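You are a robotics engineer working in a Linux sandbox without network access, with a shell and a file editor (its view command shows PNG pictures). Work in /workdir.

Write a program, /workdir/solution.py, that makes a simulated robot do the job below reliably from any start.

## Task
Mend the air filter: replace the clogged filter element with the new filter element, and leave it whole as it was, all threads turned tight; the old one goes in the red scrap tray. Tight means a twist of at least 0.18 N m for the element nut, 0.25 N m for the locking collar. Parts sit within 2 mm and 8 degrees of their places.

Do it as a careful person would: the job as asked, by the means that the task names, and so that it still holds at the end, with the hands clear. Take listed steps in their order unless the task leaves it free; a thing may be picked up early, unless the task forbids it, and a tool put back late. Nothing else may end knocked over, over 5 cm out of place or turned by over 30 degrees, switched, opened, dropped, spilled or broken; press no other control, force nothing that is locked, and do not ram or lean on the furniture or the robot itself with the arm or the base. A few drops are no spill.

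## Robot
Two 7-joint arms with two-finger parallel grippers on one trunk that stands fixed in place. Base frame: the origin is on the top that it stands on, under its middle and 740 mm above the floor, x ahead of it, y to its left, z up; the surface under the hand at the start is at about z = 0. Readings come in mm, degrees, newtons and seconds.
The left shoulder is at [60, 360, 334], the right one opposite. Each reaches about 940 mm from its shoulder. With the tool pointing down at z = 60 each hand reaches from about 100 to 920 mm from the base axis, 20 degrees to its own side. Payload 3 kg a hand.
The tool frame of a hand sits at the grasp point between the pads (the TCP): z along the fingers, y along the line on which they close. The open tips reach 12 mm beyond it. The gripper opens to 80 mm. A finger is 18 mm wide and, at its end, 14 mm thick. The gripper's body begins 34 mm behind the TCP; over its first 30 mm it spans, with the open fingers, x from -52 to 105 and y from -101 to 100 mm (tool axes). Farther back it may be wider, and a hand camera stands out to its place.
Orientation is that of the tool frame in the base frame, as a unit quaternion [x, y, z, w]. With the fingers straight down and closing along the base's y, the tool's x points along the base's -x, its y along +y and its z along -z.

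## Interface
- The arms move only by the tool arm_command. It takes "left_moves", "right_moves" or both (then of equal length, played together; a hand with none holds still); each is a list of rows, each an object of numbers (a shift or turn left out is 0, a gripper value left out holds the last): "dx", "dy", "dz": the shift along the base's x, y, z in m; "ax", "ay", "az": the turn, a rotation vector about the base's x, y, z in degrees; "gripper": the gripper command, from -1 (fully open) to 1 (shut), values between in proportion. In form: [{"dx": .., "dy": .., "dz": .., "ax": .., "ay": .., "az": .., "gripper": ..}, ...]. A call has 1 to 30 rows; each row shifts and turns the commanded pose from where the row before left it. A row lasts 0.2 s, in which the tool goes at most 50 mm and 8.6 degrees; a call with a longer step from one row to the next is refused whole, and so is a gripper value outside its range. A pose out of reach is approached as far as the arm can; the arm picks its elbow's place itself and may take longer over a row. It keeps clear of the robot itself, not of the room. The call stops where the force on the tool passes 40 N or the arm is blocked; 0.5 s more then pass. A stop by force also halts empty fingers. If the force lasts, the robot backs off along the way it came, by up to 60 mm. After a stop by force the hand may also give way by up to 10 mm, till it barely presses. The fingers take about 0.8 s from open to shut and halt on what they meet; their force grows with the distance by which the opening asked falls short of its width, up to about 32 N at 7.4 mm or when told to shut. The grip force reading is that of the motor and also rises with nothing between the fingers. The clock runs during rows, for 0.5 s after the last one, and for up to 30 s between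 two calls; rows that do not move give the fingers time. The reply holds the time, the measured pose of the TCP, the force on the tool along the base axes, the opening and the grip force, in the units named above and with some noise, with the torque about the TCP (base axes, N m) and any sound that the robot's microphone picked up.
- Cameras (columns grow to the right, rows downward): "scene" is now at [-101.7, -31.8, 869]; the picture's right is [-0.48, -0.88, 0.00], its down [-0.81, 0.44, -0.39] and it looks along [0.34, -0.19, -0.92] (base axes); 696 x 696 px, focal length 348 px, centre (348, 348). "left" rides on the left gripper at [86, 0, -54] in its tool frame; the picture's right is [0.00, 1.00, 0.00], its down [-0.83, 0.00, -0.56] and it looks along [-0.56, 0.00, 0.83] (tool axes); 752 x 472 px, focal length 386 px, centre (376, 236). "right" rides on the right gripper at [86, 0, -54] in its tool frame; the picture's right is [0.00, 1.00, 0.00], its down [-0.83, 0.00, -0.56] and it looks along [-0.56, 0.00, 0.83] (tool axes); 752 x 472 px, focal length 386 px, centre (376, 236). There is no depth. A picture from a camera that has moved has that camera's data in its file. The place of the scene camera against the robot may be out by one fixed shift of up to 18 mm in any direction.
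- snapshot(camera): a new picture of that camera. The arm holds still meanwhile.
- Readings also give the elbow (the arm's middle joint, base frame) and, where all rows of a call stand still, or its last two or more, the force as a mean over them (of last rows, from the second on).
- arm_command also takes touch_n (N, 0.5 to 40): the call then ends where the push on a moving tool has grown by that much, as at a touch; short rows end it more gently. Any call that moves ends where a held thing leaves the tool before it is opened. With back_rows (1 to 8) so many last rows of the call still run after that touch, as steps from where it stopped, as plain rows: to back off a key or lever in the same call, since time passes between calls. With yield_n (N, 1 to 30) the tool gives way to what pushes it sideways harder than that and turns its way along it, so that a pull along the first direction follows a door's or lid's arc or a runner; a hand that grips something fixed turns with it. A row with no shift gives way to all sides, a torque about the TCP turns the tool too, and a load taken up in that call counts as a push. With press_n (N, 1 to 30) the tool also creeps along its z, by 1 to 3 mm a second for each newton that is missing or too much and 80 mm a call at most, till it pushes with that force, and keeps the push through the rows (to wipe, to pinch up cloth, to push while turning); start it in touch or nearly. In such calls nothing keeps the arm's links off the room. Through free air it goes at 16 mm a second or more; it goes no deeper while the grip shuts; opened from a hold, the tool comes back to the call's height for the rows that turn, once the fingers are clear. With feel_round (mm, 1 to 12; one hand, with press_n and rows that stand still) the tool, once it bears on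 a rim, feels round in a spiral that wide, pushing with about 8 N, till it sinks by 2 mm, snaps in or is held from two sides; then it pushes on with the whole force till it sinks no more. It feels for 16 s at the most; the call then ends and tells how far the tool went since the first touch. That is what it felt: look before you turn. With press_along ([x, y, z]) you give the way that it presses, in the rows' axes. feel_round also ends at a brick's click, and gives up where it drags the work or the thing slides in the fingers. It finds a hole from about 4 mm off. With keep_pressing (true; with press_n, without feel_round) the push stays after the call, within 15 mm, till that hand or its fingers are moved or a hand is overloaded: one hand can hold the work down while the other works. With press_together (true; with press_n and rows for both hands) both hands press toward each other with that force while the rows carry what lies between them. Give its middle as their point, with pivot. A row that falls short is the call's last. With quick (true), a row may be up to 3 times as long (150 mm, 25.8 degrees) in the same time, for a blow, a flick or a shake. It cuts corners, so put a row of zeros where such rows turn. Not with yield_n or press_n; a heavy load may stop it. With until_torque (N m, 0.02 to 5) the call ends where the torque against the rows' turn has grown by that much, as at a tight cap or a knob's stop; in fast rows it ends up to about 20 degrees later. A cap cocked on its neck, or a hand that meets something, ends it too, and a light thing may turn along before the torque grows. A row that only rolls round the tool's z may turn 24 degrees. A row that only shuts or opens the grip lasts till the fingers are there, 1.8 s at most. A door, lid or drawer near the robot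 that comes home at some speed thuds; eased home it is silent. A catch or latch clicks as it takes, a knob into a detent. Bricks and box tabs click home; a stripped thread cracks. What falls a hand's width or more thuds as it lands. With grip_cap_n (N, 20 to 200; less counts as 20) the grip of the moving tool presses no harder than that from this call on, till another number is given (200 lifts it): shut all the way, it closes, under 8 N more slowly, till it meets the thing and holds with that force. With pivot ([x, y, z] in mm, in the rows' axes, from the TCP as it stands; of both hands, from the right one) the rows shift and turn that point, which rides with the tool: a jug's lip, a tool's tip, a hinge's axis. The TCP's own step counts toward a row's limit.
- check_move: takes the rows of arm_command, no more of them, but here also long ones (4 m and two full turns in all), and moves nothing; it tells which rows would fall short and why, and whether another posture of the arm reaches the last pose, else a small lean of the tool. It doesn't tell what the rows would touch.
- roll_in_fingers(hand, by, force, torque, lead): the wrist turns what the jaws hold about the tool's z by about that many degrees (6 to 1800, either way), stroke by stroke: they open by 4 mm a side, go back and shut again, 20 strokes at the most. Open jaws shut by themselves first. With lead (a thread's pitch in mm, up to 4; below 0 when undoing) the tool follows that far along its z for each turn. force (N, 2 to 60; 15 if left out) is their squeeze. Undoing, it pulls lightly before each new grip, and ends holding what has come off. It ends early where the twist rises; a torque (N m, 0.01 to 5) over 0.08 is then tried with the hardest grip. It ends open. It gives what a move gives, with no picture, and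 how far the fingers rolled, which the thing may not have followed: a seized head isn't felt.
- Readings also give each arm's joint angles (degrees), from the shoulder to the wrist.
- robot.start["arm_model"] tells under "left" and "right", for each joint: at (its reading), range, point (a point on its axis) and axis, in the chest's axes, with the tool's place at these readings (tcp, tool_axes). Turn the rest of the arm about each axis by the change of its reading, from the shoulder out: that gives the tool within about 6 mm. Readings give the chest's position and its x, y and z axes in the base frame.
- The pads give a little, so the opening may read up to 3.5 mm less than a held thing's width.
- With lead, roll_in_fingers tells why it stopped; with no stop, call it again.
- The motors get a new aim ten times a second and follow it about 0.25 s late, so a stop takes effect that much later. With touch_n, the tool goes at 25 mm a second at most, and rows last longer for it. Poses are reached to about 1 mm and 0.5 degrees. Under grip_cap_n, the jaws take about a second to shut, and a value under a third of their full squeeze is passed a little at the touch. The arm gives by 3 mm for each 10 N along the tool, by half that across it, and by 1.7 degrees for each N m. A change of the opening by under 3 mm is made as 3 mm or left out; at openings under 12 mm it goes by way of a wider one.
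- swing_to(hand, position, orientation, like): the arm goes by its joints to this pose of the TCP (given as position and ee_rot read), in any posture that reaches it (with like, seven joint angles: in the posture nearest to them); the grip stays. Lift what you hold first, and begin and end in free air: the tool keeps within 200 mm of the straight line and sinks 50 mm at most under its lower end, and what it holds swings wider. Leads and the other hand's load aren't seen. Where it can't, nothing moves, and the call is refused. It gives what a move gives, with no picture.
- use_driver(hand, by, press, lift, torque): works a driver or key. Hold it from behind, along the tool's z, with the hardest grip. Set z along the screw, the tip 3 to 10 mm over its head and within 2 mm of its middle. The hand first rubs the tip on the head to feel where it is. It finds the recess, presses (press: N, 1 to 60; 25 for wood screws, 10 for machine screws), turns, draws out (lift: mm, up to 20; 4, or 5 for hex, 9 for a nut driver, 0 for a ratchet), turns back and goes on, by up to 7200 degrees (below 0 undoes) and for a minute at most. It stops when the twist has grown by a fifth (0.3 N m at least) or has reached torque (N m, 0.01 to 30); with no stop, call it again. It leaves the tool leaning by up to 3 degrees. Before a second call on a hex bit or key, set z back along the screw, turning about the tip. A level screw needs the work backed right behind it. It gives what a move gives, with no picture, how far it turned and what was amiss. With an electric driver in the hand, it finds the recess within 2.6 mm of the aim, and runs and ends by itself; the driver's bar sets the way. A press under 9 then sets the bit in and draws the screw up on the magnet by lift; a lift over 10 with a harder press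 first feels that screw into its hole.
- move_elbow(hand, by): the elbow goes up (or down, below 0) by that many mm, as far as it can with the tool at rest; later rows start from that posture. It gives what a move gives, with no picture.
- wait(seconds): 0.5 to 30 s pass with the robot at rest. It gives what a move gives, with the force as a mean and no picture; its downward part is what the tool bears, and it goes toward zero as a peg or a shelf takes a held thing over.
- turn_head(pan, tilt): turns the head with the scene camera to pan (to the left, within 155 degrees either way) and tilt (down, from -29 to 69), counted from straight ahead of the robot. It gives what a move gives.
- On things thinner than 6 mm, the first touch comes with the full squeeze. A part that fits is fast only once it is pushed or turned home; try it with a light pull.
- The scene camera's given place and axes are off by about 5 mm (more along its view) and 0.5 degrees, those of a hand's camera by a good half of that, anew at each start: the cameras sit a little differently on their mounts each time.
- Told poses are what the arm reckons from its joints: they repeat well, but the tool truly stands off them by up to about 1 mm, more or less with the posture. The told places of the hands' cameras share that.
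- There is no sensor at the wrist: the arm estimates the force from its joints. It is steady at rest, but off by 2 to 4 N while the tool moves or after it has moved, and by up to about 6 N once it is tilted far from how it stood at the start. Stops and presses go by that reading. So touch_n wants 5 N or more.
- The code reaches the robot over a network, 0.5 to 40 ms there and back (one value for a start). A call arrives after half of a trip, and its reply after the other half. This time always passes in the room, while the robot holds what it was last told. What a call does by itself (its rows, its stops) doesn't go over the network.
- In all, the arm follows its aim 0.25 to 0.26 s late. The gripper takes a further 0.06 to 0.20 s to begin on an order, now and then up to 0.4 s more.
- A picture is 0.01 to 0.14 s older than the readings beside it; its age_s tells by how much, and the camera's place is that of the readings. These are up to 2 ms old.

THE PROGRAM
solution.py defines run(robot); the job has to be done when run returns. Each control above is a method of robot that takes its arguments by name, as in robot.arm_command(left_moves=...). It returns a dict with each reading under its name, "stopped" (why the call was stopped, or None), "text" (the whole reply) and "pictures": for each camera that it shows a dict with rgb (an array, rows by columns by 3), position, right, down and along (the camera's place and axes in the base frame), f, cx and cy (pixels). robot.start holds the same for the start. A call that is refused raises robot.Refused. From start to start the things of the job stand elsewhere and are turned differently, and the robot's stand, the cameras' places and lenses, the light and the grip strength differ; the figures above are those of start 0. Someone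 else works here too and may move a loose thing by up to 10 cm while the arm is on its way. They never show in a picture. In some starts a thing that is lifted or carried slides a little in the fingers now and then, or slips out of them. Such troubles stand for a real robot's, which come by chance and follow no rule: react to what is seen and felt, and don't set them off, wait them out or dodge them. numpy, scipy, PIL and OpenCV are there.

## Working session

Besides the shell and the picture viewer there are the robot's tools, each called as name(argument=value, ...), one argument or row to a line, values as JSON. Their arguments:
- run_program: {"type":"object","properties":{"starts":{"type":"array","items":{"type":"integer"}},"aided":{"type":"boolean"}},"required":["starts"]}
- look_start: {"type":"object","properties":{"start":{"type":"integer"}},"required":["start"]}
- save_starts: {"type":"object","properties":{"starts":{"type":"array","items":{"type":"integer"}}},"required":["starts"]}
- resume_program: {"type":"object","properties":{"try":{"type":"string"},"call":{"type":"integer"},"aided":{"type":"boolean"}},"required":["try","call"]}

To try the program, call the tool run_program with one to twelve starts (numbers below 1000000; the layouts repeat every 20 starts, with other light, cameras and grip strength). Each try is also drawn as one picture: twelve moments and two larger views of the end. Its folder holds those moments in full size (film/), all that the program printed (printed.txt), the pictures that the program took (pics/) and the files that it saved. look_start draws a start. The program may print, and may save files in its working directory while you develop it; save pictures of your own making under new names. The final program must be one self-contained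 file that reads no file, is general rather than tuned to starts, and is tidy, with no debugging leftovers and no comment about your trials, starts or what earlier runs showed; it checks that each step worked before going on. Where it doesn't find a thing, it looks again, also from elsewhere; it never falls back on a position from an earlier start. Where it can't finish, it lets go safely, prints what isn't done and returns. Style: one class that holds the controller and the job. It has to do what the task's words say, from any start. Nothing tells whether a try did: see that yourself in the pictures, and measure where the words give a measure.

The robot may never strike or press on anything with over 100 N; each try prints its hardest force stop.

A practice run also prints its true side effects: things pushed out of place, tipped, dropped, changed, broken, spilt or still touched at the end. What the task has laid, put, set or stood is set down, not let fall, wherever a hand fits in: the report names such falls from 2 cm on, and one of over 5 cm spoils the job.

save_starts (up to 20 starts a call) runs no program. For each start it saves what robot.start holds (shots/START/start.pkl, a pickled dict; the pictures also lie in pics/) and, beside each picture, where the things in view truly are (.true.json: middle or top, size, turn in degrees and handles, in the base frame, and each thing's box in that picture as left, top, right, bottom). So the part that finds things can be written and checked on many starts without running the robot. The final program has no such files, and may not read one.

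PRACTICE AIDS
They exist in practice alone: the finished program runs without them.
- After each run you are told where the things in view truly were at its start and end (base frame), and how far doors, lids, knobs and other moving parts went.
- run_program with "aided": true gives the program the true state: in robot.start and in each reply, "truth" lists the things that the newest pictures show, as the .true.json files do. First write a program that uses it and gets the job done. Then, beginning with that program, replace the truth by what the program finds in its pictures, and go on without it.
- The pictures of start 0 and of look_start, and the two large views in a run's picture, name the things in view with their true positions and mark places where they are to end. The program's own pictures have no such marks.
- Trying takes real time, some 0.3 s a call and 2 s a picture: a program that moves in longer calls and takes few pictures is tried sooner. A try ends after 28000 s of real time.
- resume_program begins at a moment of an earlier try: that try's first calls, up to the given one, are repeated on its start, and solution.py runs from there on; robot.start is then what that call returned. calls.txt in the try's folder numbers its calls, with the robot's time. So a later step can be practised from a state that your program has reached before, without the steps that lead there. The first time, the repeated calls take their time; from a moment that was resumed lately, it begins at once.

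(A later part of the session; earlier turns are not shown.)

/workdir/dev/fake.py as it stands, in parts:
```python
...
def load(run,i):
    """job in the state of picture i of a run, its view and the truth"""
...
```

run_program(
  starts=[22,32,23,35,36,37,38,39,21,24,26,27],
  aided=true,
)

```text
start 22: the program ran to its end; ended at 1108 s after 1036 calls; force stops 0; side effects: none; picture: runs/025_start22/film.png
truly, at the start (base frame, mm): new filter element middle [9.0, -104.0, 18.0], turned 151.0 degrees; clear filter bowl middle [180.0, 60.0, 111.0], turned -90.0 degrees; slotted guard middle [180.0, 60.0, 100.0], turned -90.0 degrees; element nut middle [180.0, 60.0, 129.0], turned -90.0 degrees; locking collar middle [180.0, 60.0, 58.0], turned -90.0 degrees; scrap top [167.0, -113.0, 4.0], turned 69.0 degrees; filter leaflet middle [391.0, 114.0, 133.0], turned -85.0 degrees
truly, at the end (base frame, mm): swirl ring middle [180.0, 59.0, 65.0], turned -90.0 degrees; new filter element middle [181.0, 60.0, 88.0], turned -137.0 degrees; baffle disc middle [180.0, 60.0, 118.0], turned 134.0 degrees; clear filter bowl middle [180.0, 61.0, 110.0], turned -89.0 degrees; slotted guard middle [180.0, 60.0, 100.0], turned -87.0 degrees; element nut middle [180.0, 60.0, 129.0], turned -41.0 degrees; locking collar middle [180.0, 60.0, 58.0], turned -107.0 degrees; clogged filter element middle [167.0, -110.0, 22.0], turned -128.0 degrees; scrap top [167.0, -113.0, 4.0], turned 69.0 degrees; filter leaflet middle [392.0, 116.0, 133.0], turned -85.0 degrees; red scrap tray middle [167.0, -113.0, 11.0], turned 69.0 degrees
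Trying again: the right hand did not get through.
Trying again: the right hand did not get through.
Trying again: the right hand did not get through.
Trying again: the right hand did not get through.
Trying again: the right hand did not get through.
The filter is mended.

start 32: the program ran to its end; ended at 2332 s after 1847 calls; force stops 0; side effects: none; picture: runs/025_start32/film.png
truly, at the start (base frame, mm): new filter element middle [362.0, 67.0, 18.0], turned -146.0 degrees; clear filter bowl middle [280.0, 60.0, 111.0], turned -90.0 degrees; slotted guard middle [280.0, 60.0, 100.0], turned -90.0 degrees; element nut middle [280.0, 60.0, 129.0], turned -90.0 degrees; locking collar middle [280.0, 60.0, 58.0], turned -90.0 degrees; scrap top [213.0, -113.0, 4.0], turned -83.0 degrees; filter leaflet middle [542.0, -63.0, 133.0], turned -84.0 degrees; ribbed grip middle [398.0, 445.0, 54.0], turned -90.0 degrees
truly, at the end (base frame, mm): new filter element middle [280.0, 60.0, 88.0], turned -135.0 degrees; baffle disc middle [280.0, 60.0, 118.0], turned 45.0 degrees; clear filter bowl middle [324.0, 200.0, 55.0], turned -100.0 degrees; slotted guard middle [323.0, 200.0, 44.0], turned -101.0 degrees; element nut middle [336.0, -38.0, 8.0], turned -133.0 degrees; locking collar middle [323.0, 200.0, 9.0], turned 13.0 degrees; clogged filter element middle [213.0, -111.0, 22.0], turned -153.0 degrees; scrap top [213.0, -113.0, 4.0], turned -83.0 degrees; filter leaflet middle [544.0, -64.0, 133.0], turned -84.0 degrees; red scrap tray middle [213.0, -113.0, 11.0], turned -83.0 degrees
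Trying again: the left hand did not get through.
Trying again: the left hand did not get through.
Trying again: the left hand did not get through.
Trying again: the left hand did not get through.
Trying again: the left hand did not get through.
Trying again: the left hand did not get through.
Trying again: the left hand did not get through.
Trying again: the left hand did not get through.
Trying again: the left hand did not get through.
Trying again: the left hand did not get through.
Trying again: the left hand did not get through.
Trying again: the nut did not take its thread.
Trying again: the nut did not take its thread.
Trying again: the nut did not take its thread.
Trying again: the nut did not take its thread.
Trying again: the nut did not take its thread.
Trying again: the nut did not take its thread.
Trying again: the nut did not take its thread.
Trying again: the nut did not take its thread.
Trying again: the nut did not take its thread.
Trying again: the nut did not take its thread.
Trying again: the nut did not take its thread.
Trying again: the left hand did not get through.
Trying again: the nut did not take its thread.
Trying again: the nut did not take its thread.
Trying again: the nut did not take its thread.
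Trying again: the nut did not take its thread.
Trying again: the nut did not take its thread.
Trying again: the nut did not take its thread.
Trying again: the nut did not take its thread.
Stopped: the nut did not take its thread. Not done: fit and tighten the nut, fit the bowl and tighten the collar.

start 23: the program ran to its end; ended at 1069 s after 1001 calls; force stops 0; side effects: none; picture: runs/025_start23/film.png
truly, at the start (base frame, mm): new filter element middle [316.0, -78.0, 18.0], turned 120.0 degrees; clear filter bowl middle [280.0, 10.0, 111.0], turned -90.0 degrees; slotted guard middle [280.0, 10.0, 100.0], turned -90.0 degrees; element nut middle [280.0, 10.0, 129.0], turned -90.0 degrees; locking collar middle [280.0, 10.0, 58.0], turned -90.0 degrees; scrap top [173.0, -102.0, 4.0], turned -84.0 degrees; filter leaflet middle [478.0, 29.0, 133.0], turned -91.0 degrees; ribbed grip middle [398.0, 395.0, 54.0], turned -90.0 degrees
truly, at the end (base frame, mm): swirl ring middle [280.0, 9.0, 65.0], turned -89.0 degrees; new filter element middle [279.0, 10.0, 88.0], turned -178.0 degrees; element seal middle [280.0, 10.0, 110.0], turned -175.0 degrees; baffle disc middle [280.0, 10.0, 118.0], turned -41.0 degrees; clear filter bowl middle [324.0, 153.0, 55.0], turned -86.0 degrees; slotted guard middle [324.0, 154.0, 44.0], turned -86.0 degrees; element nut middle [187.0, -9.0, 8.0], turned 134.0 degrees; locking collar middle [323.0, 153.0, 9.0], turned 13.0 degrees; clogged filter element middle [177.0, -103.0, 22.0], turned -91.0 degrees; scrap top [173.0, -102.0, 4.0], turned -83.0 degrees
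Trying again: the left hand did not get through.
Trying again: the left hand did not get through.
Trying again: the left hand did not get through.
Trying again: the left hand did not get through.
Trying again: the left hand did not get through.
Trying again: the right hand did not get through.
Trying again: the right hand did not get through.
Trying again: the left hand did not get through.
Trying again: the nut did not take its thread.
Trying again: the nut did not take its thread.
Trying again: the nut did not take its thread.
Trying again: the left hand did not get through.
Trying again: no hand can bring the nut to the filter.
Trying again: the right hand did not get through.
File "solution.py", line 1001, in g
    try: r = f(self, *a, **k)
             ~^^^^^^^^^^^^^^^
  File "solution.py", line 596, in plan
    place = self.seat(name) if name in self.fitted else self.places[name]
                                                        ~~~~~~~~~~~^^^^^^
KeyError: 'nut'

start 35: the program ran to its end; ended at 730 s after 671 calls; force stops 0; side effects: none; picture: runs/025_start35/film.png
truly, at the start (base frame, mm): new filter element middle [188.0, 105.0, 18.0], turned -176.0 degrees; clear filter bowl middle [280.0, 60.0, 111.0], turned -90.0 degrees; slotted guard middle [280.0, 60.0, 100.0], turned -90.0 degrees; element nut middle [280.0, 60.0, 129.0], turned -90.0 degrees; locking collar middle [280.0, 60.0, 58.0], turned -90.0 degrees; scrap top [330.0, -102.0, 4.0], turned 94.0 degrees; filter leaflet middle [537.0, -75.0, 133.0], turned -96.0 degrees; red scrap tray middle [330.0, -102.0, 11.0], turned 94.0 degrees
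truly, at the end (base frame, mm): swirl ring middle [280.0, 60.0, 65.0], turned -90.0 degrees; new filter element middle [188.0, 105.0, 18.0], turned -176.0 degrees; clear filter bowl middle [280.0, 60.0, 111.0], turned -88.0 degrees; slotted guard middle [280.0, 60.0, 100.0], turned -87.0 degrees; element nut middle [280.0, 60.0, 129.0], turned -90.0 degrees; locking collar middle [280.0, 60.0, 63.0], turned 165.0 degrees; clogged filter element middle [280.0, 60.0, 88.0], turned -90.0 degrees; scrap top [330.0, -102.0, 4.0], turned 94.0 degrees; red scrap tray middle [330.0, -102.0, 11.0], turned 94.0 degrees; filter leaflet middle [537.0, -75.0, 133.0], turned -96.0 degrees; exhaust ring middle [246.0, 441.0, 20.0], turned -90.0 degrees
Trying again: the left hand did not get through.
Trying again: the left hand did not get through.
Trying again: the left hand did not get through.
Trying again: the left hand did not get through.
Trying again: the left hand did not get through.
Trying again: the left hand did not get through.
Stopped: the left hand did not get through. Not done: take off the bowl, take off the nut, take off the baffle, take off the seal, put the old element in the tray, fit the new element, fit the seal, fit the baffle, fit and tighten the nut, fit the bowl and tighten the collar.

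start 36: the program ran to its end; ended at 622 s after 580 calls; force stops 0; side effects: none; picture: runs/025_start36/film.png
truly, at the start (base frame, mm): new filter element middle [378.0, 17.0, 18.0], turned 26.0 degrees; clear filter bowl middle [280.0, 60.0, 111.0], turned -90.0 degrees; slotted guard middle [280.0, 60.0, 100.0], turned -90.0 degrees; element nut middle [280.0, 60.0, 129.0], turned -90.0 degrees; locking collar middle [280.0, 60.0, 58.0], turned -90.0 degrees; scrap top [295.0, -144.0, 4.0], turned 45.0 degrees; filter leaflet middle [574.0, 113.0, 133.0], turned -101.0 degrees
truly, at the end (base frame, mm): swirl ring middle [280.0, 60.0, 65.0], turned -90.0 degrees; new filter element middle [378.0, 17.0, 18.0], turned 26.0 degrees; clear filter bowl middle [280.0, 60.0, 111.0], turned -87.0 degrees; slotted guard middle [280.0, 60.0, 100.0], turned -87.0 degrees; element nut middle [280.0, 60.0, 129.0], turned -90.0 degrees; locking collar middle [280.0, 60.0, 63.0], turned 142.0 degrees; clogged filter element middle [280.0, 60.0, 88.0], turned -90.0 degrees; scrap top [295.0, -144.0, 4.0], turned 45.0 degrees; red scrap tray middle [295.0, -144.0, 11.0], turned 45.0 degrees; filter leaflet middle [574.0, 113.0, 133.0], turned -101.0 degrees; exhaust ring middle [246.0, 441.0, 20.0], turned -90.0 degrees
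Trying again: the left hand did not get through.
Trying again: the left hand did not get through.
Trying again: the left hand did not get through.
Trying again: the left hand did not get through.
Trying again: the left hand did not get through.
Trying again: the left hand did not get through.
Stopped: the left hand did not get through. Not done: take off the bowl, take off the nut, take off the baffle, take off the seal, put the old element in the tray, fit the new element, fit the seal, fit the baffle, fit and tighten the nut, fit the bowl and tighten the collar.

start 37: the program ran to its end; ended at 1570 s after 1256 calls; force stops 0; side effects: none; picture: runs/025_start37/film.png
truly, at the start (base frame, mm): new filter element middle [358.0, 24.0, 18.0], turned 77.0 degrees; clear filter bowl middle [280.0, 60.0, 111.0], turned -90.0 degrees; slotted guard middle [280.0, 60.0, 100.0], turned -90.0 degrees; element nut middle [280.0, 60.0, 129.0], turned -90.0 degrees; locking collar middle [280.0, 60.0, 58.0], turned -90.0 degrees; scrap top [147.0, -49.0, 4.0], turned -176.0 degrees; filter leaflet middle [542.0, 4.0, 133.0], turned -75.0 degrees
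truly, at the end (base frame, mm): new filter element middle [279.0, 60.0, 88.0], turned 133.0 degrees; element seal middle [280.0, 60.0, 110.0], turned -16.0 degrees; baffle disc middle [279.0, 60.0, 118.0], turned -76.0 degrees; clear filter bowl middle [280.0, 60.0, 110.0], turned -88.0 degrees; slotted guard middle [280.0, 60.0, 100.0], turned -89.0 degrees; element nut middle [280.0, 60.0, 129.0], turned 56.0 degrees; locking collar middle [280.0, 60.0, 58.0], turned -118.0 degrees; clogged filter element middle [149.0, -49.0, 22.0], turned -160.0 degrees; scrap top [147.0, -49.0, 4.0], turned -176.0 degrees; red scrap tray middle [147.0, -49.0, 11.0], turned -176.0 degrees; filter leaflet middle [542.0, 4.0, 133.0], turned -75.0 degrees
Trying again: the left hand did not get through.
Trying again: the left hand did not get through.
Trying again: the left hand did not get through.
Trying again: the left hand did not get through.
Trying again: the left hand did not get through.
The filter is mended.

start 38: the program ran to its end; ended at 572 s after 568 calls; force stops 1, the hardest at 40 N; side effects: none; picture: runs/025_start38/film.png
truly, at the start (base frame, mm): new filter element middle [320.0, -123.0, 18.0], turned 165.0 degrees; clear filter bowl middle [280.0, -40.0, 111.0], turned -90.0 degrees; slotted guard middle [280.0, -40.0, 100.0], turned -90.0 degrees; element nut middle [280.0, -40.0, 129.0], turned -90.0 degrees; locking collar middle [280.0, -40.0, 58.0], turned -90.0 degrees; scrap top [186.0, -128.0, 4.0], turned -165.0 degrees; filter leaflet middle [606.0, -79.0, 133.0], turned -96.0 degrees; ribbed grip middle [398.0, 345.0, 54.0], turned -90.0 degrees
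truly, at the end (base frame, mm): swirl ring middle [280.0, -40.0, 65.0], turned -90.0 degrees; new filter element middle [320.0, -123.0, 18.0], turned 165.0 degrees; clear filter bowl middle [280.0, -40.0, 111.0], turned -84.0 degrees; slotted guard middle [280.0, -40.0, 100.0], turned -84.0 degrees; element nut middle [280.0, -40.0, 129.0], turned -90.0 degrees; locking collar middle [280.0, -40.0, 63.0], turned 93.0 degrees; clogged filter element middle [280.0, -40.0, 88.0], turned -90.0 degrees; scrap top [186.0, -128.0, 4.0], turned -165.0 degrees; red scrap tray middle [186.0, -128.0, 11.0], turned -165.0 degrees; filter leaflet middle [606.0, -79.0, 133.0], turned -96.0 degrees; fleece disc middle [322.0, 345.0, 30.0], turned -90.0 degrees; exhaust ring middle [246.0, 341.0, 20.0], turned -90.0 degrees; ribbed grip middle [398.0, 345.0, 54.0], turned -90.0 degrees
Trying again: the left hand did not get through.
Trying again: the left hand did not get through.
Trying again: the left hand did not get through.
Trying again: the left hand did not get through.
Trying again: the left hand did not get through.
Trying again: the left hand did not get through.
Stopped: the left hand did not get through. Not done: take off the bowl, take off the nut, take off the baffle, take off the seal, put the old element in the tray, fit the new element, fit the seal, fit the baffle, fit and tighten the nut, fit the bowl and tighten the collar.

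start 39: the program ran to its end; ended at 643 s after 602 calls; force stops 0; side effects: none; picture: runs/025_start39/film.png
truly, at the start (base frame, mm): new filter element middle [264.0, -88.0, 18.0], turned 148.0 degrees; clear filter bowl middle [230.0, 10.0, 111.0], turned -90.0 degrees; slotted guard middle [230.0, 10.0, 100.0], turned -90.0 degrees; element nut middle [230.0, 10.0, 129.0], turned -90.0 degrees; locking collar middle [230.0, 10.0, 58.0], turned -90.0 degrees; scrap top [114.0, -92.0, 4.0], turned -95.0 degrees; filter leaflet middle [453.0, -1.0, 133.0], turned -102.0 degrees
truly, at the end (base frame, mm): swirl ring middle [230.0, 10.0, 65.0], turned -90.0 degrees; new filter element middle [264.0, -88.0, 18.0], turned 148.0 degrees; clear filter bowl middle [230.0, 10.0, 111.0], turned -90.0 degrees; slotted guard middle [230.0, 10.0, 100.0], turned -90.0 degrees; element nut middle [230.0, 10.0, 129.0], turned -90.0 degrees; locking collar middle [230.0, 10.0, 63.0], turned 141.0 degrees; clogged filter element middle [230.0, 10.0, 88.0], turned -90.0 degrees; scrap top [114.0, -92.0, 4.0], turned -95.0 degrees; filter leaflet middle [453.0, -1.0, 133.0], turned -102.0 degrees; red scrap tray middle [114.0, -92.0, 11.0], turned -95.0 degrees; exhaust ring middle [196.0, 391.0, 20.0], turned -90.0 degrees
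Trying again: the left hand did not get through.
Trying again: the left hand did not get through.
Trying again: the left hand did not get through.
Trying again: the left hand did not get through.
Trying again: the left hand did not get through.
Trying again: the left hand did not get through.
Stopped: the left hand did not get through. Not done: take off the bowl, take off the nut, take off the baffle, take off the seal, put the old element in the tray, fit the new element, fit the seal, fit the baffle, fit and tighten the nut, fit the bowl and tighten the collar.

start 21: the program ran to its end; ended at 1005 s after 716 calls; force stops 0; side effects: none; picture: runs/025_start21/film.png
truly, at the start (base frame, mm): new filter element middle [331.0, -35.0, 18.0], turned -82.0 degrees; clear filter bowl middle [230.0, 10.0, 111.0], turned -90.0 degrees; slotted guard middle [230.0, 10.0, 100.0], turned -90.0 degrees; element nut middle [230.0, 10.0, 129.0], turned -90.0 degrees; locking collar middle [230.0, 10.0, 58.0], turned -90.0 degrees; scrap top [225.0, -220.0, 4.0], turned -90.0 degrees; filter leaflet middle [492.0, -107.0, 133.0], turned -89.0 degrees; red scrap tray middle [225.0, -220.0, 11.0], turned -90.0 degrees
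truly, at the end (base frame, mm): swirl ring middle [230.0, 10.0, 66.0], turned -90.0 degrees; element seal middle [230.0, 10.0, 110.0], turned -90.0 degrees; baffle disc middle [230.0, 10.0, 118.0], turned -90.0 degrees; clear filter bowl middle [277.0, 152.0, 55.0], turned -84.0 degrees; slotted guard middle [277.0, 153.0, 44.0], turned -83.0 degrees; element nut middle [230.0, 10.0, 135.0], turned 155.0 degrees; locking collar middle [277.0, 153.0, 9.0], turned 85.0 degrees; clogged filter element middle [230.0, 10.0, 88.0], turned -90.0 degrees; scrap top [225.0, -220.0, 4.0], turned -90.0 degrees; red scrap tray middle [225.0, -220.0, 11.0], turned -90.0 degrees; filter leaflet middle [492.0, -107.0, 133.0], turned -89.0 degrees; exhaust ring middle [196.0, 391.0, 20.0], turned -90.0 degrees; fleece disc middle [272.0, 395.0, 30.0], turned -90.0 degrees
Trying again: the left hand did not get through.
Trying again: the left hand did not get through.
Trying again: the left hand did not get through.
Trying again: the left hand did not get through.
Trying again: the left hand did not get through.
Trying again: the left hand did not get through.
Trying again: the left hand did not get through.
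Trying again: the left hand did not get through.
Trying again: the left hand did not get through.
Stopped: the left hand did not get through. Not done: take off the nut, take off the baffle, take off the seal, put the old element in the tray, fit the new element, fit the seal, fit the baffle, fit and tighten the nut, fit the bowl and tighten the collar.

start 24: the program ran to its end; ended at 551 s after 544 calls; force stops 1, the hardest at 40 N; side effects: none; picture: runs/025_start24/film.png
truly, at the start (base frame, mm): new filter element middle [228.0, -130.0, 18.0], turned -81.0 degrees; clear filter bowl middle [280.0, 60.0, 111.0], turned -90.0 degrees; slotted guard middle [280.0, 60.0, 100.0], turned -90.0 degrees; element nut middle [280.0, 60.0, 129.0], turned -90.0 degrees; locking collar middle [280.0, 60.0, 58.0], turned -90.0 degrees; scrap top [326.0, -110.0, 4.0], turned -9.0 degrees; filter leaflet middle [559.0, -35.0, 133.0], turned -104.0 degrees; red scrap tray middle [326.0, -110.0, 11.0], turned -9.0 degrees; ribbed grip middle [398.0, 445.0, 54.0], turned -90.0 degrees
truly, at the end (base frame, mm): swirl ring middle [280.0, 60.0, 65.0], turned -90.0 degrees; new filter element middle [228.0, -130.0, 18.0], turned -81.0 degrees; clear filter bowl middle [280.0, 60.0, 111.0], turned -88.0 degrees; slotted guard middle [280.0, 60.0, 100.0], turned -88.0 degrees; element nut middle [280.0, 60.0, 129.0], turned -90.0 degrees; locking collar middle [280.0, 60.0, 63.0], turned 169.0 degrees; clogged filter element middle [280.0, 60.0, 88.0], turned -90.0 degrees; scrap top [326.0, -110.0, 4.0], turned -9.0 degrees; red scrap tray middle [326.0, -110.0, 11.0], turned -9.0 degrees; filter leaflet middle [559.0, -35.0, 133.0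], turned -104.0 degrees; exhaust ring middle [246.0, 441.0, 20.0], turned -90.0 degrees
Trying again: the left hand did not get through.
Trying again: the left hand did not get through.
Trying again: the left hand did not get through.
Trying again: the left hand did not get through.
Trying again: the left hand did not get through.
Trying again: the left hand did not get through.
Stopped: the left hand did not get through. Not done: take off the bowl, take off the nut, take off the baffle, take off the seal, put the old element in the tray, fit the new element, fit the seal, fit the baffle, fit and tighten the nut, fit the bowl and tighten the collar.

start 26: the program ran to its end; ended at 1356 s after 982 calls; force stops 0; side effects: none; picture: runs/025_start26/film.png
truly, at the start (base frame, mm): new filter element middle [279.0, -126.0, 18.0], turned -151.0 degrees; clear filter bowl middle [230.0, 10.0, 111.0], turned -90.0 degrees; slotted guard middle [230.0, 10.0, 100.0], turned -90.0 degrees; element nut middle [230.0, 10.0, 129.0], turned -90.0 degrees; locking collar middle [230.0, 10.0, 58.0], turned -90.0 degrees; scrap top [132.0, -18.0, 4.0], turned -175.0 degrees; filter leaflet middle [533.0, 13.0, 133.0], turned -82.0 degrees
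truly, at the end (base frame, mm): swirl ring middle [230.0, 10.0, 65.0], turned -90.0 degrees; new filter element middle [230.0, 10.0, 88.0], turned -149.0 degrees; clear filter bowl middle [230.0, 11.0, 110.0], turned -88.0 degrees; slotted guard middle [230.0, 11.0, 100.0], turned -88.0 degrees; element nut middle [230.0, 10.0, 129.0], turned 44.0 degrees; locking collar middle [230.0, 10.0, 58.0], turned -108.0 degrees; clogged filter element middle [142.0, -92.0, 18.0], turned -31.0 degrees; scrap top [132.0, -18.0, 4.0], turned -175.0 degrees; red scrap tray middle [132.0, -18.0, 11.0], turned -175.0 degrees; filter leaflet middle [533.0, 13.0, 133.0], turned -82.0 degrees
Trying again: the left hand did not get through.
Trying again: the left hand did not get through.
Trying again: the left hand did not get through.
Trying again: the left hand did not get through.
Trying again: the left hand did not get through.
Trying again: the left hand did not get through.
Trying again: the left hand did not get through.
Trying again: the left hand did not get through.
The filter is mended.

start 27: the program ran to its end; ended at 654 s after 694 calls; force stops 0; side effects: none; picture: runs/025_start27/film.png
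truly, at the start (base frame, mm): new filter element middle [352.0, 51.0, 18.0], turned -12.0 degrees; clear filter bowl middle [280.0, 60.0, 111.0], turned -90.0 degrees; slotted guard middle [280.0, 60.0, 100.0], turned -90.0 degrees; element nut middle [280.0, 60.0, 129.0], turned -90.0 degrees; locking collar middle [280.0, 60.0, 58.0], turned -90.0 degrees; scrap top [169.0, -92.0, 4.0], turned 70.0 degrees; filter leaflet middle [554.0, -50.0, 133.0], turned -91.0 degrees; ribbed grip middle [398.0, 445.0, 54.0], turned -90.0 degrees; fleece disc middle [322.0, 445.0, 30.0], turned -90.0 degrees; backing pad middle [398.0, 529.0, 20.0], turned -90.0 degrees
truly, at the end (base frame, mm): swirl ring middle [280.0, 60.0, 65.0], turned -90.0 degrees; new filter element middle [352.0, 51.0, 18.0], turned -12.0 degrees; clear filter bowl middle [280.0, 60.0, 111.0], turned -88.0 degrees; slotted guard middle [280.0, 61.0, 100.0], turned -88.0 degrees; element nut middle [280.0, 60.0, 129.0], turned -90.0 degrees; locking collar middle [280.0, 60.0, 63.0], turned 136.0 degrees; clogged filter element middle [280.0, 60.0, 88.0], turned -90.0 degrees; scrap top [169.0, -92.0, 4.0], turned 70.0 degrees; red scrap tray middle [169.0, -92.0, 11.0], turned 70.0 degrees; filter leaflet middle [554.0, -50.0, 133.0], turned -91.0 degrees; exhaust ring middle [246.0, 441.0, 20.0], turned -90.0 degrees
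Trying again: the left hand did not get through.
Trying again: the left hand did not get through.
Trying again: the left hand did not get through.
Trying again: the left hand did not get through.
Trying again: the left hand did not get through.
Trying again: the left hand did not get through.
Stopped: the left hand did not get through. Not done: take off the bowl, take off the nut, take off the baffle, take off the seal, put the old element in the tray, fit the new element, fit the seal, fit the baffle, fit and tighten the nut, fit the bowl and tighten the collar.
```

```bash
cd /workdir; sed -n 7,50p runs/025_start24/log.txt | cut -c1-210
```

```text
  45   25.3    collar_arc left (np.int64(35), np.int64(95))
  51   35.0       move_elbow {'by': 150} p [282.6  60.4  60.3] F [-1.5, 4.3, 0.0] Tz 0.46 w 72.1  left hand out of reach, approached as far as the arm can: row 1
  60   45.7       move_elbow {'by': 150} p [283.4  60.7  61.2] F [-2.9, 5.1, -0.8] Tz 0.6 w 71.7  left hand out of reach, approached as far as the arm can: row 1
  63   50.2    stroke collar 60.0 True undone 120 F [-5.3, 4.6, -0.5] yaw 32.0 z 59.0 elbow [274. 304. 574.]
  66   54.2       move_elbow {'by': 150} p [282.8  60.3  61.2] F [-1.0, 3.5, -1.8] Tz 0.58 w 72.1  left hand out of reach, approached as far as the arm can: row 1
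  70   59.5    stroke collar 60.0 True undone 180 F [-4.1, 9.4, 7.2] yaw 91.0 z 59.0 elbow [273. 305. 575.]
  73   64.0       move_elbow {'by': 150} p [283.5  61.3  61.4] F [-4.0, 2.0, -1.1] Tz 0.33 w 72.1  left hand out of reach, approached as far as the arm can: row 1
  83   75.5       move_elbow {'by': 150} p [282.6  60.8  62.1] F [-2.3, 3.4, -0.8] Tz 0.59 w 71.7  left hand out of reach, approached as far as the arm can: row 1
  89   84.0       move_elbow {'by': 150} p [282.4  61.   61.6] F [-2.2, 2.9, 0.1] Tz 0.5 w 72.1  left hand out of reach, approached as far as the arm can: row 1
  97   94.1       move_elbow {'by': 150} p [282.6  61.7  62.2] F [-1.9, 4.1, 0.4] Tz 0.52 w 72.1  left hand out of reach, approached as far as the arm can: row 1
 106  105.2       move_elbow {'by': 150} p [283.2  61.3  62.2] F [-0.3, 4.3, 0.7] Tz 0.52 w 71.7  left hand out of reach, approached as far as the arm can: row 1
 113  114.4       move_elbow {'by': 150} p [282.9  61.   62.8] F [-1.2, 1.1, -0.7] Tz 0.22 w 72.1  left hand out of reach, approached as far as the arm can: row 1
 119  123.1       move_elbow {'by': 150} p [282.6  61.2  62.7] F [-4.4, 3.6, 0.8] Tz 0.52 w 72.1  left hand out of reach, approached as far as the arm can: row 1
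 126  130.6    stroke collar 60.0 True undone 600 F [-1.0, 3.8, -0.3] yaw 153.0 z 61.0 elbow [278. 319. 574.]
 129  134.5       move_elbow {'by': 150} p [282.8  61.   63.4] F [-3.7, 3.9, 0.6] Tz 0.58 w 71.7  left hand out of reach, approached as far as the arm can: row 1
 135  143.0       move_elbow {'by': 150} p [282.9  60.8  63.2] F [-2.8, 4.8, 0.0] Tz 0.63 w 72.1  left hand out of reach, approached as far as the arm can: row 1
 141  151.3       move_elbow {'by': 150} p [282.7  61.2  63.3] F [-1.3, 4.6, -0.4] Tz 0.46 w 72.1  left hand out of reach, approached as far as the arm can: row 1
 147  159.8       move_elbow {'by': 150} p [283.1  60.9  63.5] F [-2.9, 2.5, 0.2] Tz 0.37 w 71.7  left hand out of reach, approached as far as the arm can: row 1
 153  168.2       move_elbow {'by': 150} p [283.1  60.9  63.1] F [-2.0, 3.2, -1.2] Tz 0.41 w 71.7  left hand out of reach, approached as far as the arm can: row 1
 160  177.6       move_elbow {'by': 150} p [282.7  60.8  64.7] F [-0.9, 3.4, 0.0] Tz 0.32 w 72.1  left hand out of reach, approached as far as the arm can: row 1
 166  186.2       move_elbow {'by': 150} p [282.3  60.8  64.4] F [-2.3, 3.4, -0.4] Tz 0.59 w 72.1  left hand out of reach, approached as far as the arm can: row 1
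 173  196.2       move_elbow {'by': 150} p [283.2  61.   65.2] F [-1.4, 3.6, -0.1] Tz 0.5 w 71.7  left hand out of reach, approached as far as the arm can: row 1
 181  207.1       move_elbow {'by': 150} p [282.2  61.3  62.2] F [-2.3, 4.2, -0.7] Tz 0.68 w 79.9  left hand out of reach, approached as far as the arm can: row 1
 182  211.5    done {'collar': ([280.0, 60.0, 63.0], -83.0, 0)}
 184  211.5    plan left [280.5  59.1 153.5 -53.8   0.    0. ]
 191  218.1 >> take bowl [280.5  59.1 153.5 -53.8   0.    0. ] left
 194  223.1    held bowl [ 2.   0.1 43.4  0. ] tcp [280.8  59.4 158.4] w 37.4
 194  223.1        {'touch_n': 12} p [280.8  59.4 158.4] F [0.2, 0.1, -2.1] Tz 0.0 w 37.4 stopped in row 3 (left hand): changed by as much as was asked
 194  223.1    !! FAIL in take : the left hand did not get through
 194  223.1 >> empty_hand left
 195  224.6       wait {'seconds': 1.0} p [280.8  59.5 158.3] F [0.2, 0.0, -2.2] Tz -0.03 w 37.4 
 197  227.1 >> turn_collar left
 201  230.6       move_elbow {'by': 150} p [205.2 163.9 301. ] F [0.4, -0.1, -0.8] Tz 0.11 w 79.9  left hand out of reach, approached as far as the arm can: row 1
 202  230.6    look p009 [204.3 164.4 300.  -54.1   0.    0. ] tray [ 1.5 -1. ]; new element [ 1.5 -3.2]
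 219  232.9    collar_arc left (np.int64(35), np.int64(95))
 225  242.6       move_elbow {'by': 150} p [283.2  60.5  65.6] F [-1.9, 2.8, -0.3] Tz 0.4 w 72.1  left hand out of reach, approached as far as the arm can: row 1
 230  250.6        {'touch_n': 7} p [280.2  61.   65.5] F [-1.7, 2.7, 0.1] Tz 0.27 w 57.8 stopped in row 5 (left hand): changed by as much as was asked
 233  257.4    done {'collar': ([280.0, 60.0, 63.0], -78.0, 0)}
 235  257.4    plan left [280.5  59.1 153.5 -53.8   0.    0. ]
 239  262.1 >> take bowl [280.5  59.1 153.5 -53.8   0.    0. ] left
 242  266.5    held bowl [ 0.8 -0.1 43.   0. ] tcp [280.6  59.4 158. ] w 37.4
 242  266.5        {'touch_n': 12} p [280.6  59.4 158. ] F [1.1, 0.7, -3.0] Tz 0.2 w 37.4 stopped in row 3 (left hand): changed by as much as was asked
 242  266.5    !! FAIL in take : the left hand did not get through
 242  266.5 >> empty_hand left
```

```bash
cd /workdir; python - <<'E'
import pickle,glob
for f in sorted(glob.glob('runs/025_start24/p*.pkl'))[7:]:
    p,T,st=pickle.load(open(f,'rb')); print(f[-8:],{n:(T[n]['centre'][2],T[n]['yaw'],T[n]['tilt']) for n in ('collar','guard','bowl') if n in T}, st['undone'])
E
sed -n 173,196p runs/025_start24/calls.txt | tr '\n' ';'; echo; grep -v "move_elbow\|look\|wait\|>>\|plan\|arc" runs/025_start22/log.txt | sed -n 8,50p | cut -c1-190
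```

```text
p007.pkl {'collar': (58.0, -90.0, 0), 'guard': (100.0, -90.0, 0), 'bowl': (111.0, -90.0, 0)} {'collar': 0, 'nut': 0}
p008.pkl {'collar': (58.0, -90.0, 0), 'guard': (100.0, -90.0, 0), 'bowl': (111.0, -90.0, 0)} {'collar': 0, 'nut': 0}
p009.pkl {'collar': (63.0, -83.0, 0), 'guard': (100.0, -90.0, 0), 'bowl': (111.0, -90.0, 0)} {'collar': 1080, 'nut': 0}
p010.pkl {'collar': (63.0, -78.0, 0), 'guard': (100.0, -90.0, 0), 'bowl': (111.0, -90.0, 0)} {'collar': 1080, 'nut': 0}
p011.pkl {'collar': (63.0, -17.0, 0), 'guard': (100.0, -89.0, 0), 'bowl': (111.0, -89.0, 0)} {'collar': 1080, 'nut': 0}
p012.pkl {'collar': (63.0, 45.0, 0), 'guard': (100.0, -89.0, 0), 'bowl': (111.0, -89.0, 0)} {'collar': 1080, 'nut': 0}
p013.pkl {'collar': (63.0, 106.0, 0), 'guard': (100.0, -87.0, 0), 'bowl': (111.0, -87.0, 0)} {'collar': 1080, 'nut': 0}
p014.pkl {'collar': (63.0, 168.0, 0), 'guard': (100.0, -88.0, 0), 'bowl': (111.0, -88.0, 0)} {'collar': 1080, 'nut': 0}
173 196.2 s move_elbow;174 197.0 s arm_command;175 198.4 s arm_command;176 200.6 s arm_command;177 202.1 s arm_command;178 203.6 s arm_command;179 204.6 s arm_command;180 205.9 s arm_command;181 207.1 s move_elbow;182 211.5 s arm_command;183 211.5 s check_move;184 211.5 s check_move;185 212.5 s arm_command;186 214.4 s arm_command;187 215.2 s arm_command;188 215.9 s arm_command;189 216.7 s arm_command;190 217.4 s arm_command;191 218.1 s arm_command;192 220.3 s arm_command;193 221.9 s arm_command;194 223.1 s arm_command;195 224.6 s wait;196 225.8 s arm_command;
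 278  296.9    done {'collar': ([180.0, 60.0, 63.0], -82.0, 0)}
 279  298.9        {} p [ 280.1 -107.   436.6] F [1.3, -1.6, -0.9] Tz -0.1 w 79.9 stopped in row 8 (right hand): the arm was blocked (forearm on something outside) the right forearm leant on
 281  301.2        {} p [ 280.  -107.   436.8] F [1.3, -1.5, -0.9] Tz -0.09 w 79.9  the right forearm leant on something, up to 8 N
 282  301.9        {} p [ 280.  -107.   436.8] F [1.3, -1.5, -0.8] Tz -0.09 w 79.9  the right forearm leant on something, up to 8 N
 283  303.5        {} p [ 281.7 -109.3  437.7] F [0.2, -1.5, 0.1] Tz 0.04 w 79.9 stopped in row 2 (right hand): the arm was blocked the right forearm leant on something, up to 35 N hardest p
 285  305.7        {} p [ 281.6 -109.2  437.6] F [0.2, -1.5, 0.0] Tz 0.04 w 79.9  hardest press of base, trunk or arm so far: 35 N
 286  306.4        {} p [ 281.6 -109.1  437.6] F [0.1, -1.4, -0.1] Tz 0.04 w 79.9  hardest press of base, trunk or arm so far: 35 N
 287  307.5        {} p [ 306.7 -152.2  464.7] F [0.7, -1.3, 0.4] Tz -0.03 w 79.9 stopped in row 3 (right hand): the arm was blocked the right forearm leant on something, up to 21 N hardest 
 289  309.7        {} p [ 306.5 -152.   464.9] F [0.7, -1.6, 0.6] Tz -0.03 w 79.9  hardest press of base, trunk or arm so far: 35 N
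 290  310.4        {} p [ 306.5 -152.   464.9] F [0.8, -1.6, 0.4] Tz -0.03 w 79.9  hardest press of base, trunk or arm so far: 35 N
 291  312.1        {} p [ 313.7 -161.6  470.2] F [0.3, -2.2, 0.6] Tz -0.09 w 79.9 stopped in row 2 (right hand): the arm was blocked the right forearm leant on something, up to 48 N hardest 
 293  314.3        {} p [ 313.7 -161.5  470.2] F [0.4, -2.4, 0.5] Tz -0.1 w 79.9  hardest press of base, trunk or arm so far: 46 N
 294  315.0        {} p [ 313.7 -161.5  470.3] F [0.4, -2.4, 0.6] Tz -0.1 w 79.9  hardest press of base, trunk or arm so far: 46 N
 295  316.9        {} p [ 430.5 -361.   599.4] F [-0.9, -1.5, -0.1] Tz -0.01 w 79.9  hardest press of base, trunk or arm so far: 46 N
 298  318.0        {} p [429.6 360.1 598.3] F [0.1, -1.6, -1.1] Tz 0.01 w 59.9  hardest press of base, trunk or arm so far: 46 N
 299  321.3        {} p [179.9  60.3 203.3] F [2.7, -1.5, 0.4] Tz 0.01 w 59.9  hardest press of base, trunk or arm so far: 46 N
 300  322.0        {} p [179.9  59.5 191.6] F [1.1, -0.1, 2.3] Tz 0.12 w 59.9  hardest press of base, trunk or arm so far: 46 N
 301  322.7        {} p [179.8  59.7 192.7] F [0.2, -0.1, 0.5] Tz 0.04 w 59.9  hardest press of base, trunk or arm so far: 46 N
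 302  324.8        {'touch_n': 8} p [180.6  59.6 153.7] F [0.9, 0.7, 1.3] Tz 0.08 w 59.9  hardest press of base, trunk or arm so far: 46 N
 303  326.4        {'grip_cap_n': 200} p [180.5  59.6 153.8] F [0.8, 0.4, 1.4] Tz 0.11 w 37.4  hardest press of base, trunk or arm so far: 46 N
 304  330.7    held bowl [ 0.5  0.2 42.8  0. ] tcp [180.1  59.5 246.8] w 37.4
 304  330.7        {'touch_n': 12} p [180.1  59.5 246.8] F [0.4, -0.4, -0.9] Tz 0.17 w 37.4  hardest press of base, trunk or arm so far: 46 N
 307  332.2        {} p [ 294.1 -133.6  241.6] F [-0.4, -0.8, -2.6] Tz 0.08 w 37.4  hardest press of base, trunk or arm so far: 46 N
 309  334.1        {} p [ 324.  -168.   118.6] F [-0.5, 0.8, -1.9] Tz 0.11 w 37.4  hardest press of base, trunk or arm so far: 46 N
 310  336.1        {'touch_n': 6} p [ 324.3 -167.6  102.8] F [-0.9, -0.5, -2.4] Tz 0.14 w 37.4 stopped in row 8 (left hand): changed by as much as was asked hardest press of base, trunk or a
 311  337.2    !! SLID bowl [ 0.8  0.2 47.8  0. ] tcp [ 324.3 -167.6  102.8] w 58.5
 311  337.2        {} p [ 324.3 -167.6  102.8] F [-1.0, -0.6, -1.4] Tz 0.14 w 58.5  hardest press of base, trunk or arm so far: 46 N
 312  338.4        {} p [ 324.1 -167.4  142.7] F [1.0, -1.1, -0.4] Tz 0.04 w 58.5  hardest press of base, trunk or arm so far: 46 N
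 313  338.4    done {'bowl': ([324.0, -167.0, 55.0], -85.0, 0)}
 316  339.6        {} p [ 324.1 -167.5  142.5] F [0.9, -1.0, -0.3] Tz 0.06 w 46.2  hardest press of base, trunk or arm so far: 46 N
 317  344.9        {} p [179.3  60.7 165.2] F [0.1, -1.2, -1.9] Tz 0.06 w 46.2  hardest press of base, trunk or arm so far: 46 N
 318  345.6        {} p [179.4  60.4 165.2] F [0.0, -0.9, -1.9] Tz 0.08 w 46.2  hardest press of base, trunk or arm so far: 46 N
 319  346.3        {} p [180.3  59.3 165.1] F [-0.2, -1.5, -0.7] Tz 0.12 w 46.2  hardest press of base, trunk or arm so far: 46 N
 320  348.0        {'touch_n': 8} p [179.9  59.1 136.5] F [0.7, 0.2, 1.4] Tz 0.1 w 46.2  hardest press of base, trunk or arm so far: 46 N
 321  348.9        {} p [179.9  59.1 136.5] F [0.6, 0.3, 1.4] Tz 0.08 w 38.5  hardest press of base, trunk or arm so far: 46 N
 322  349.7        {} p [179.9  59.2 136.5] F [0.7, 0.2, 1.4] Tz 0.08 w 38.5  hardest press of base, trunk or arm so far: 46 N
 323  350.4        {} p [179.9  59.1 136.5] F [0.7, 0.2, 1.4] Tz 0.09 w 38.5  hardest press of base, trunk or arm so far: 46 N
 324  351.1        {} p [179.8  59.8 137.7] F [-0.4, 0.1, 0.3] Tz 0.19 w 38.5  hardest press of base, trunk or arm so far: 46 N
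 325  351.8        {} p [179.9  59.6 135.8] F [1.0, 0.7, -1.0] Tz 0.2 w 38.5  hardest press of base, trunk or arm so far: 46 N
 326  352.9        {'grip_cap_n': 200} p [180.   59.8 135.7] F [0.9, 0.6, -0.8] Tz 0.24 w 24.1  hardest press of base, trunk or arm so far: 46 N
 327  359.4        {} p [180.   60.  136.3] F [-3.3, 0.2, 4.5] Tz 0.16 w 24.1  hardest press of base, trunk or arm so far: 46 N
 327  359.4    stroke nut 240.0 True undone 240 F [-3.3, 0.2, 4.5] yaw 150.0 z 130.0 elbow [-130.  297.  592.]
 328  360.8        {} p [180.   60.1 136.3] F [1.4, -0.5, 1.4] Tz 0.18 w 38.1  hardest press of base, trunk or arm so far: 46 N
```

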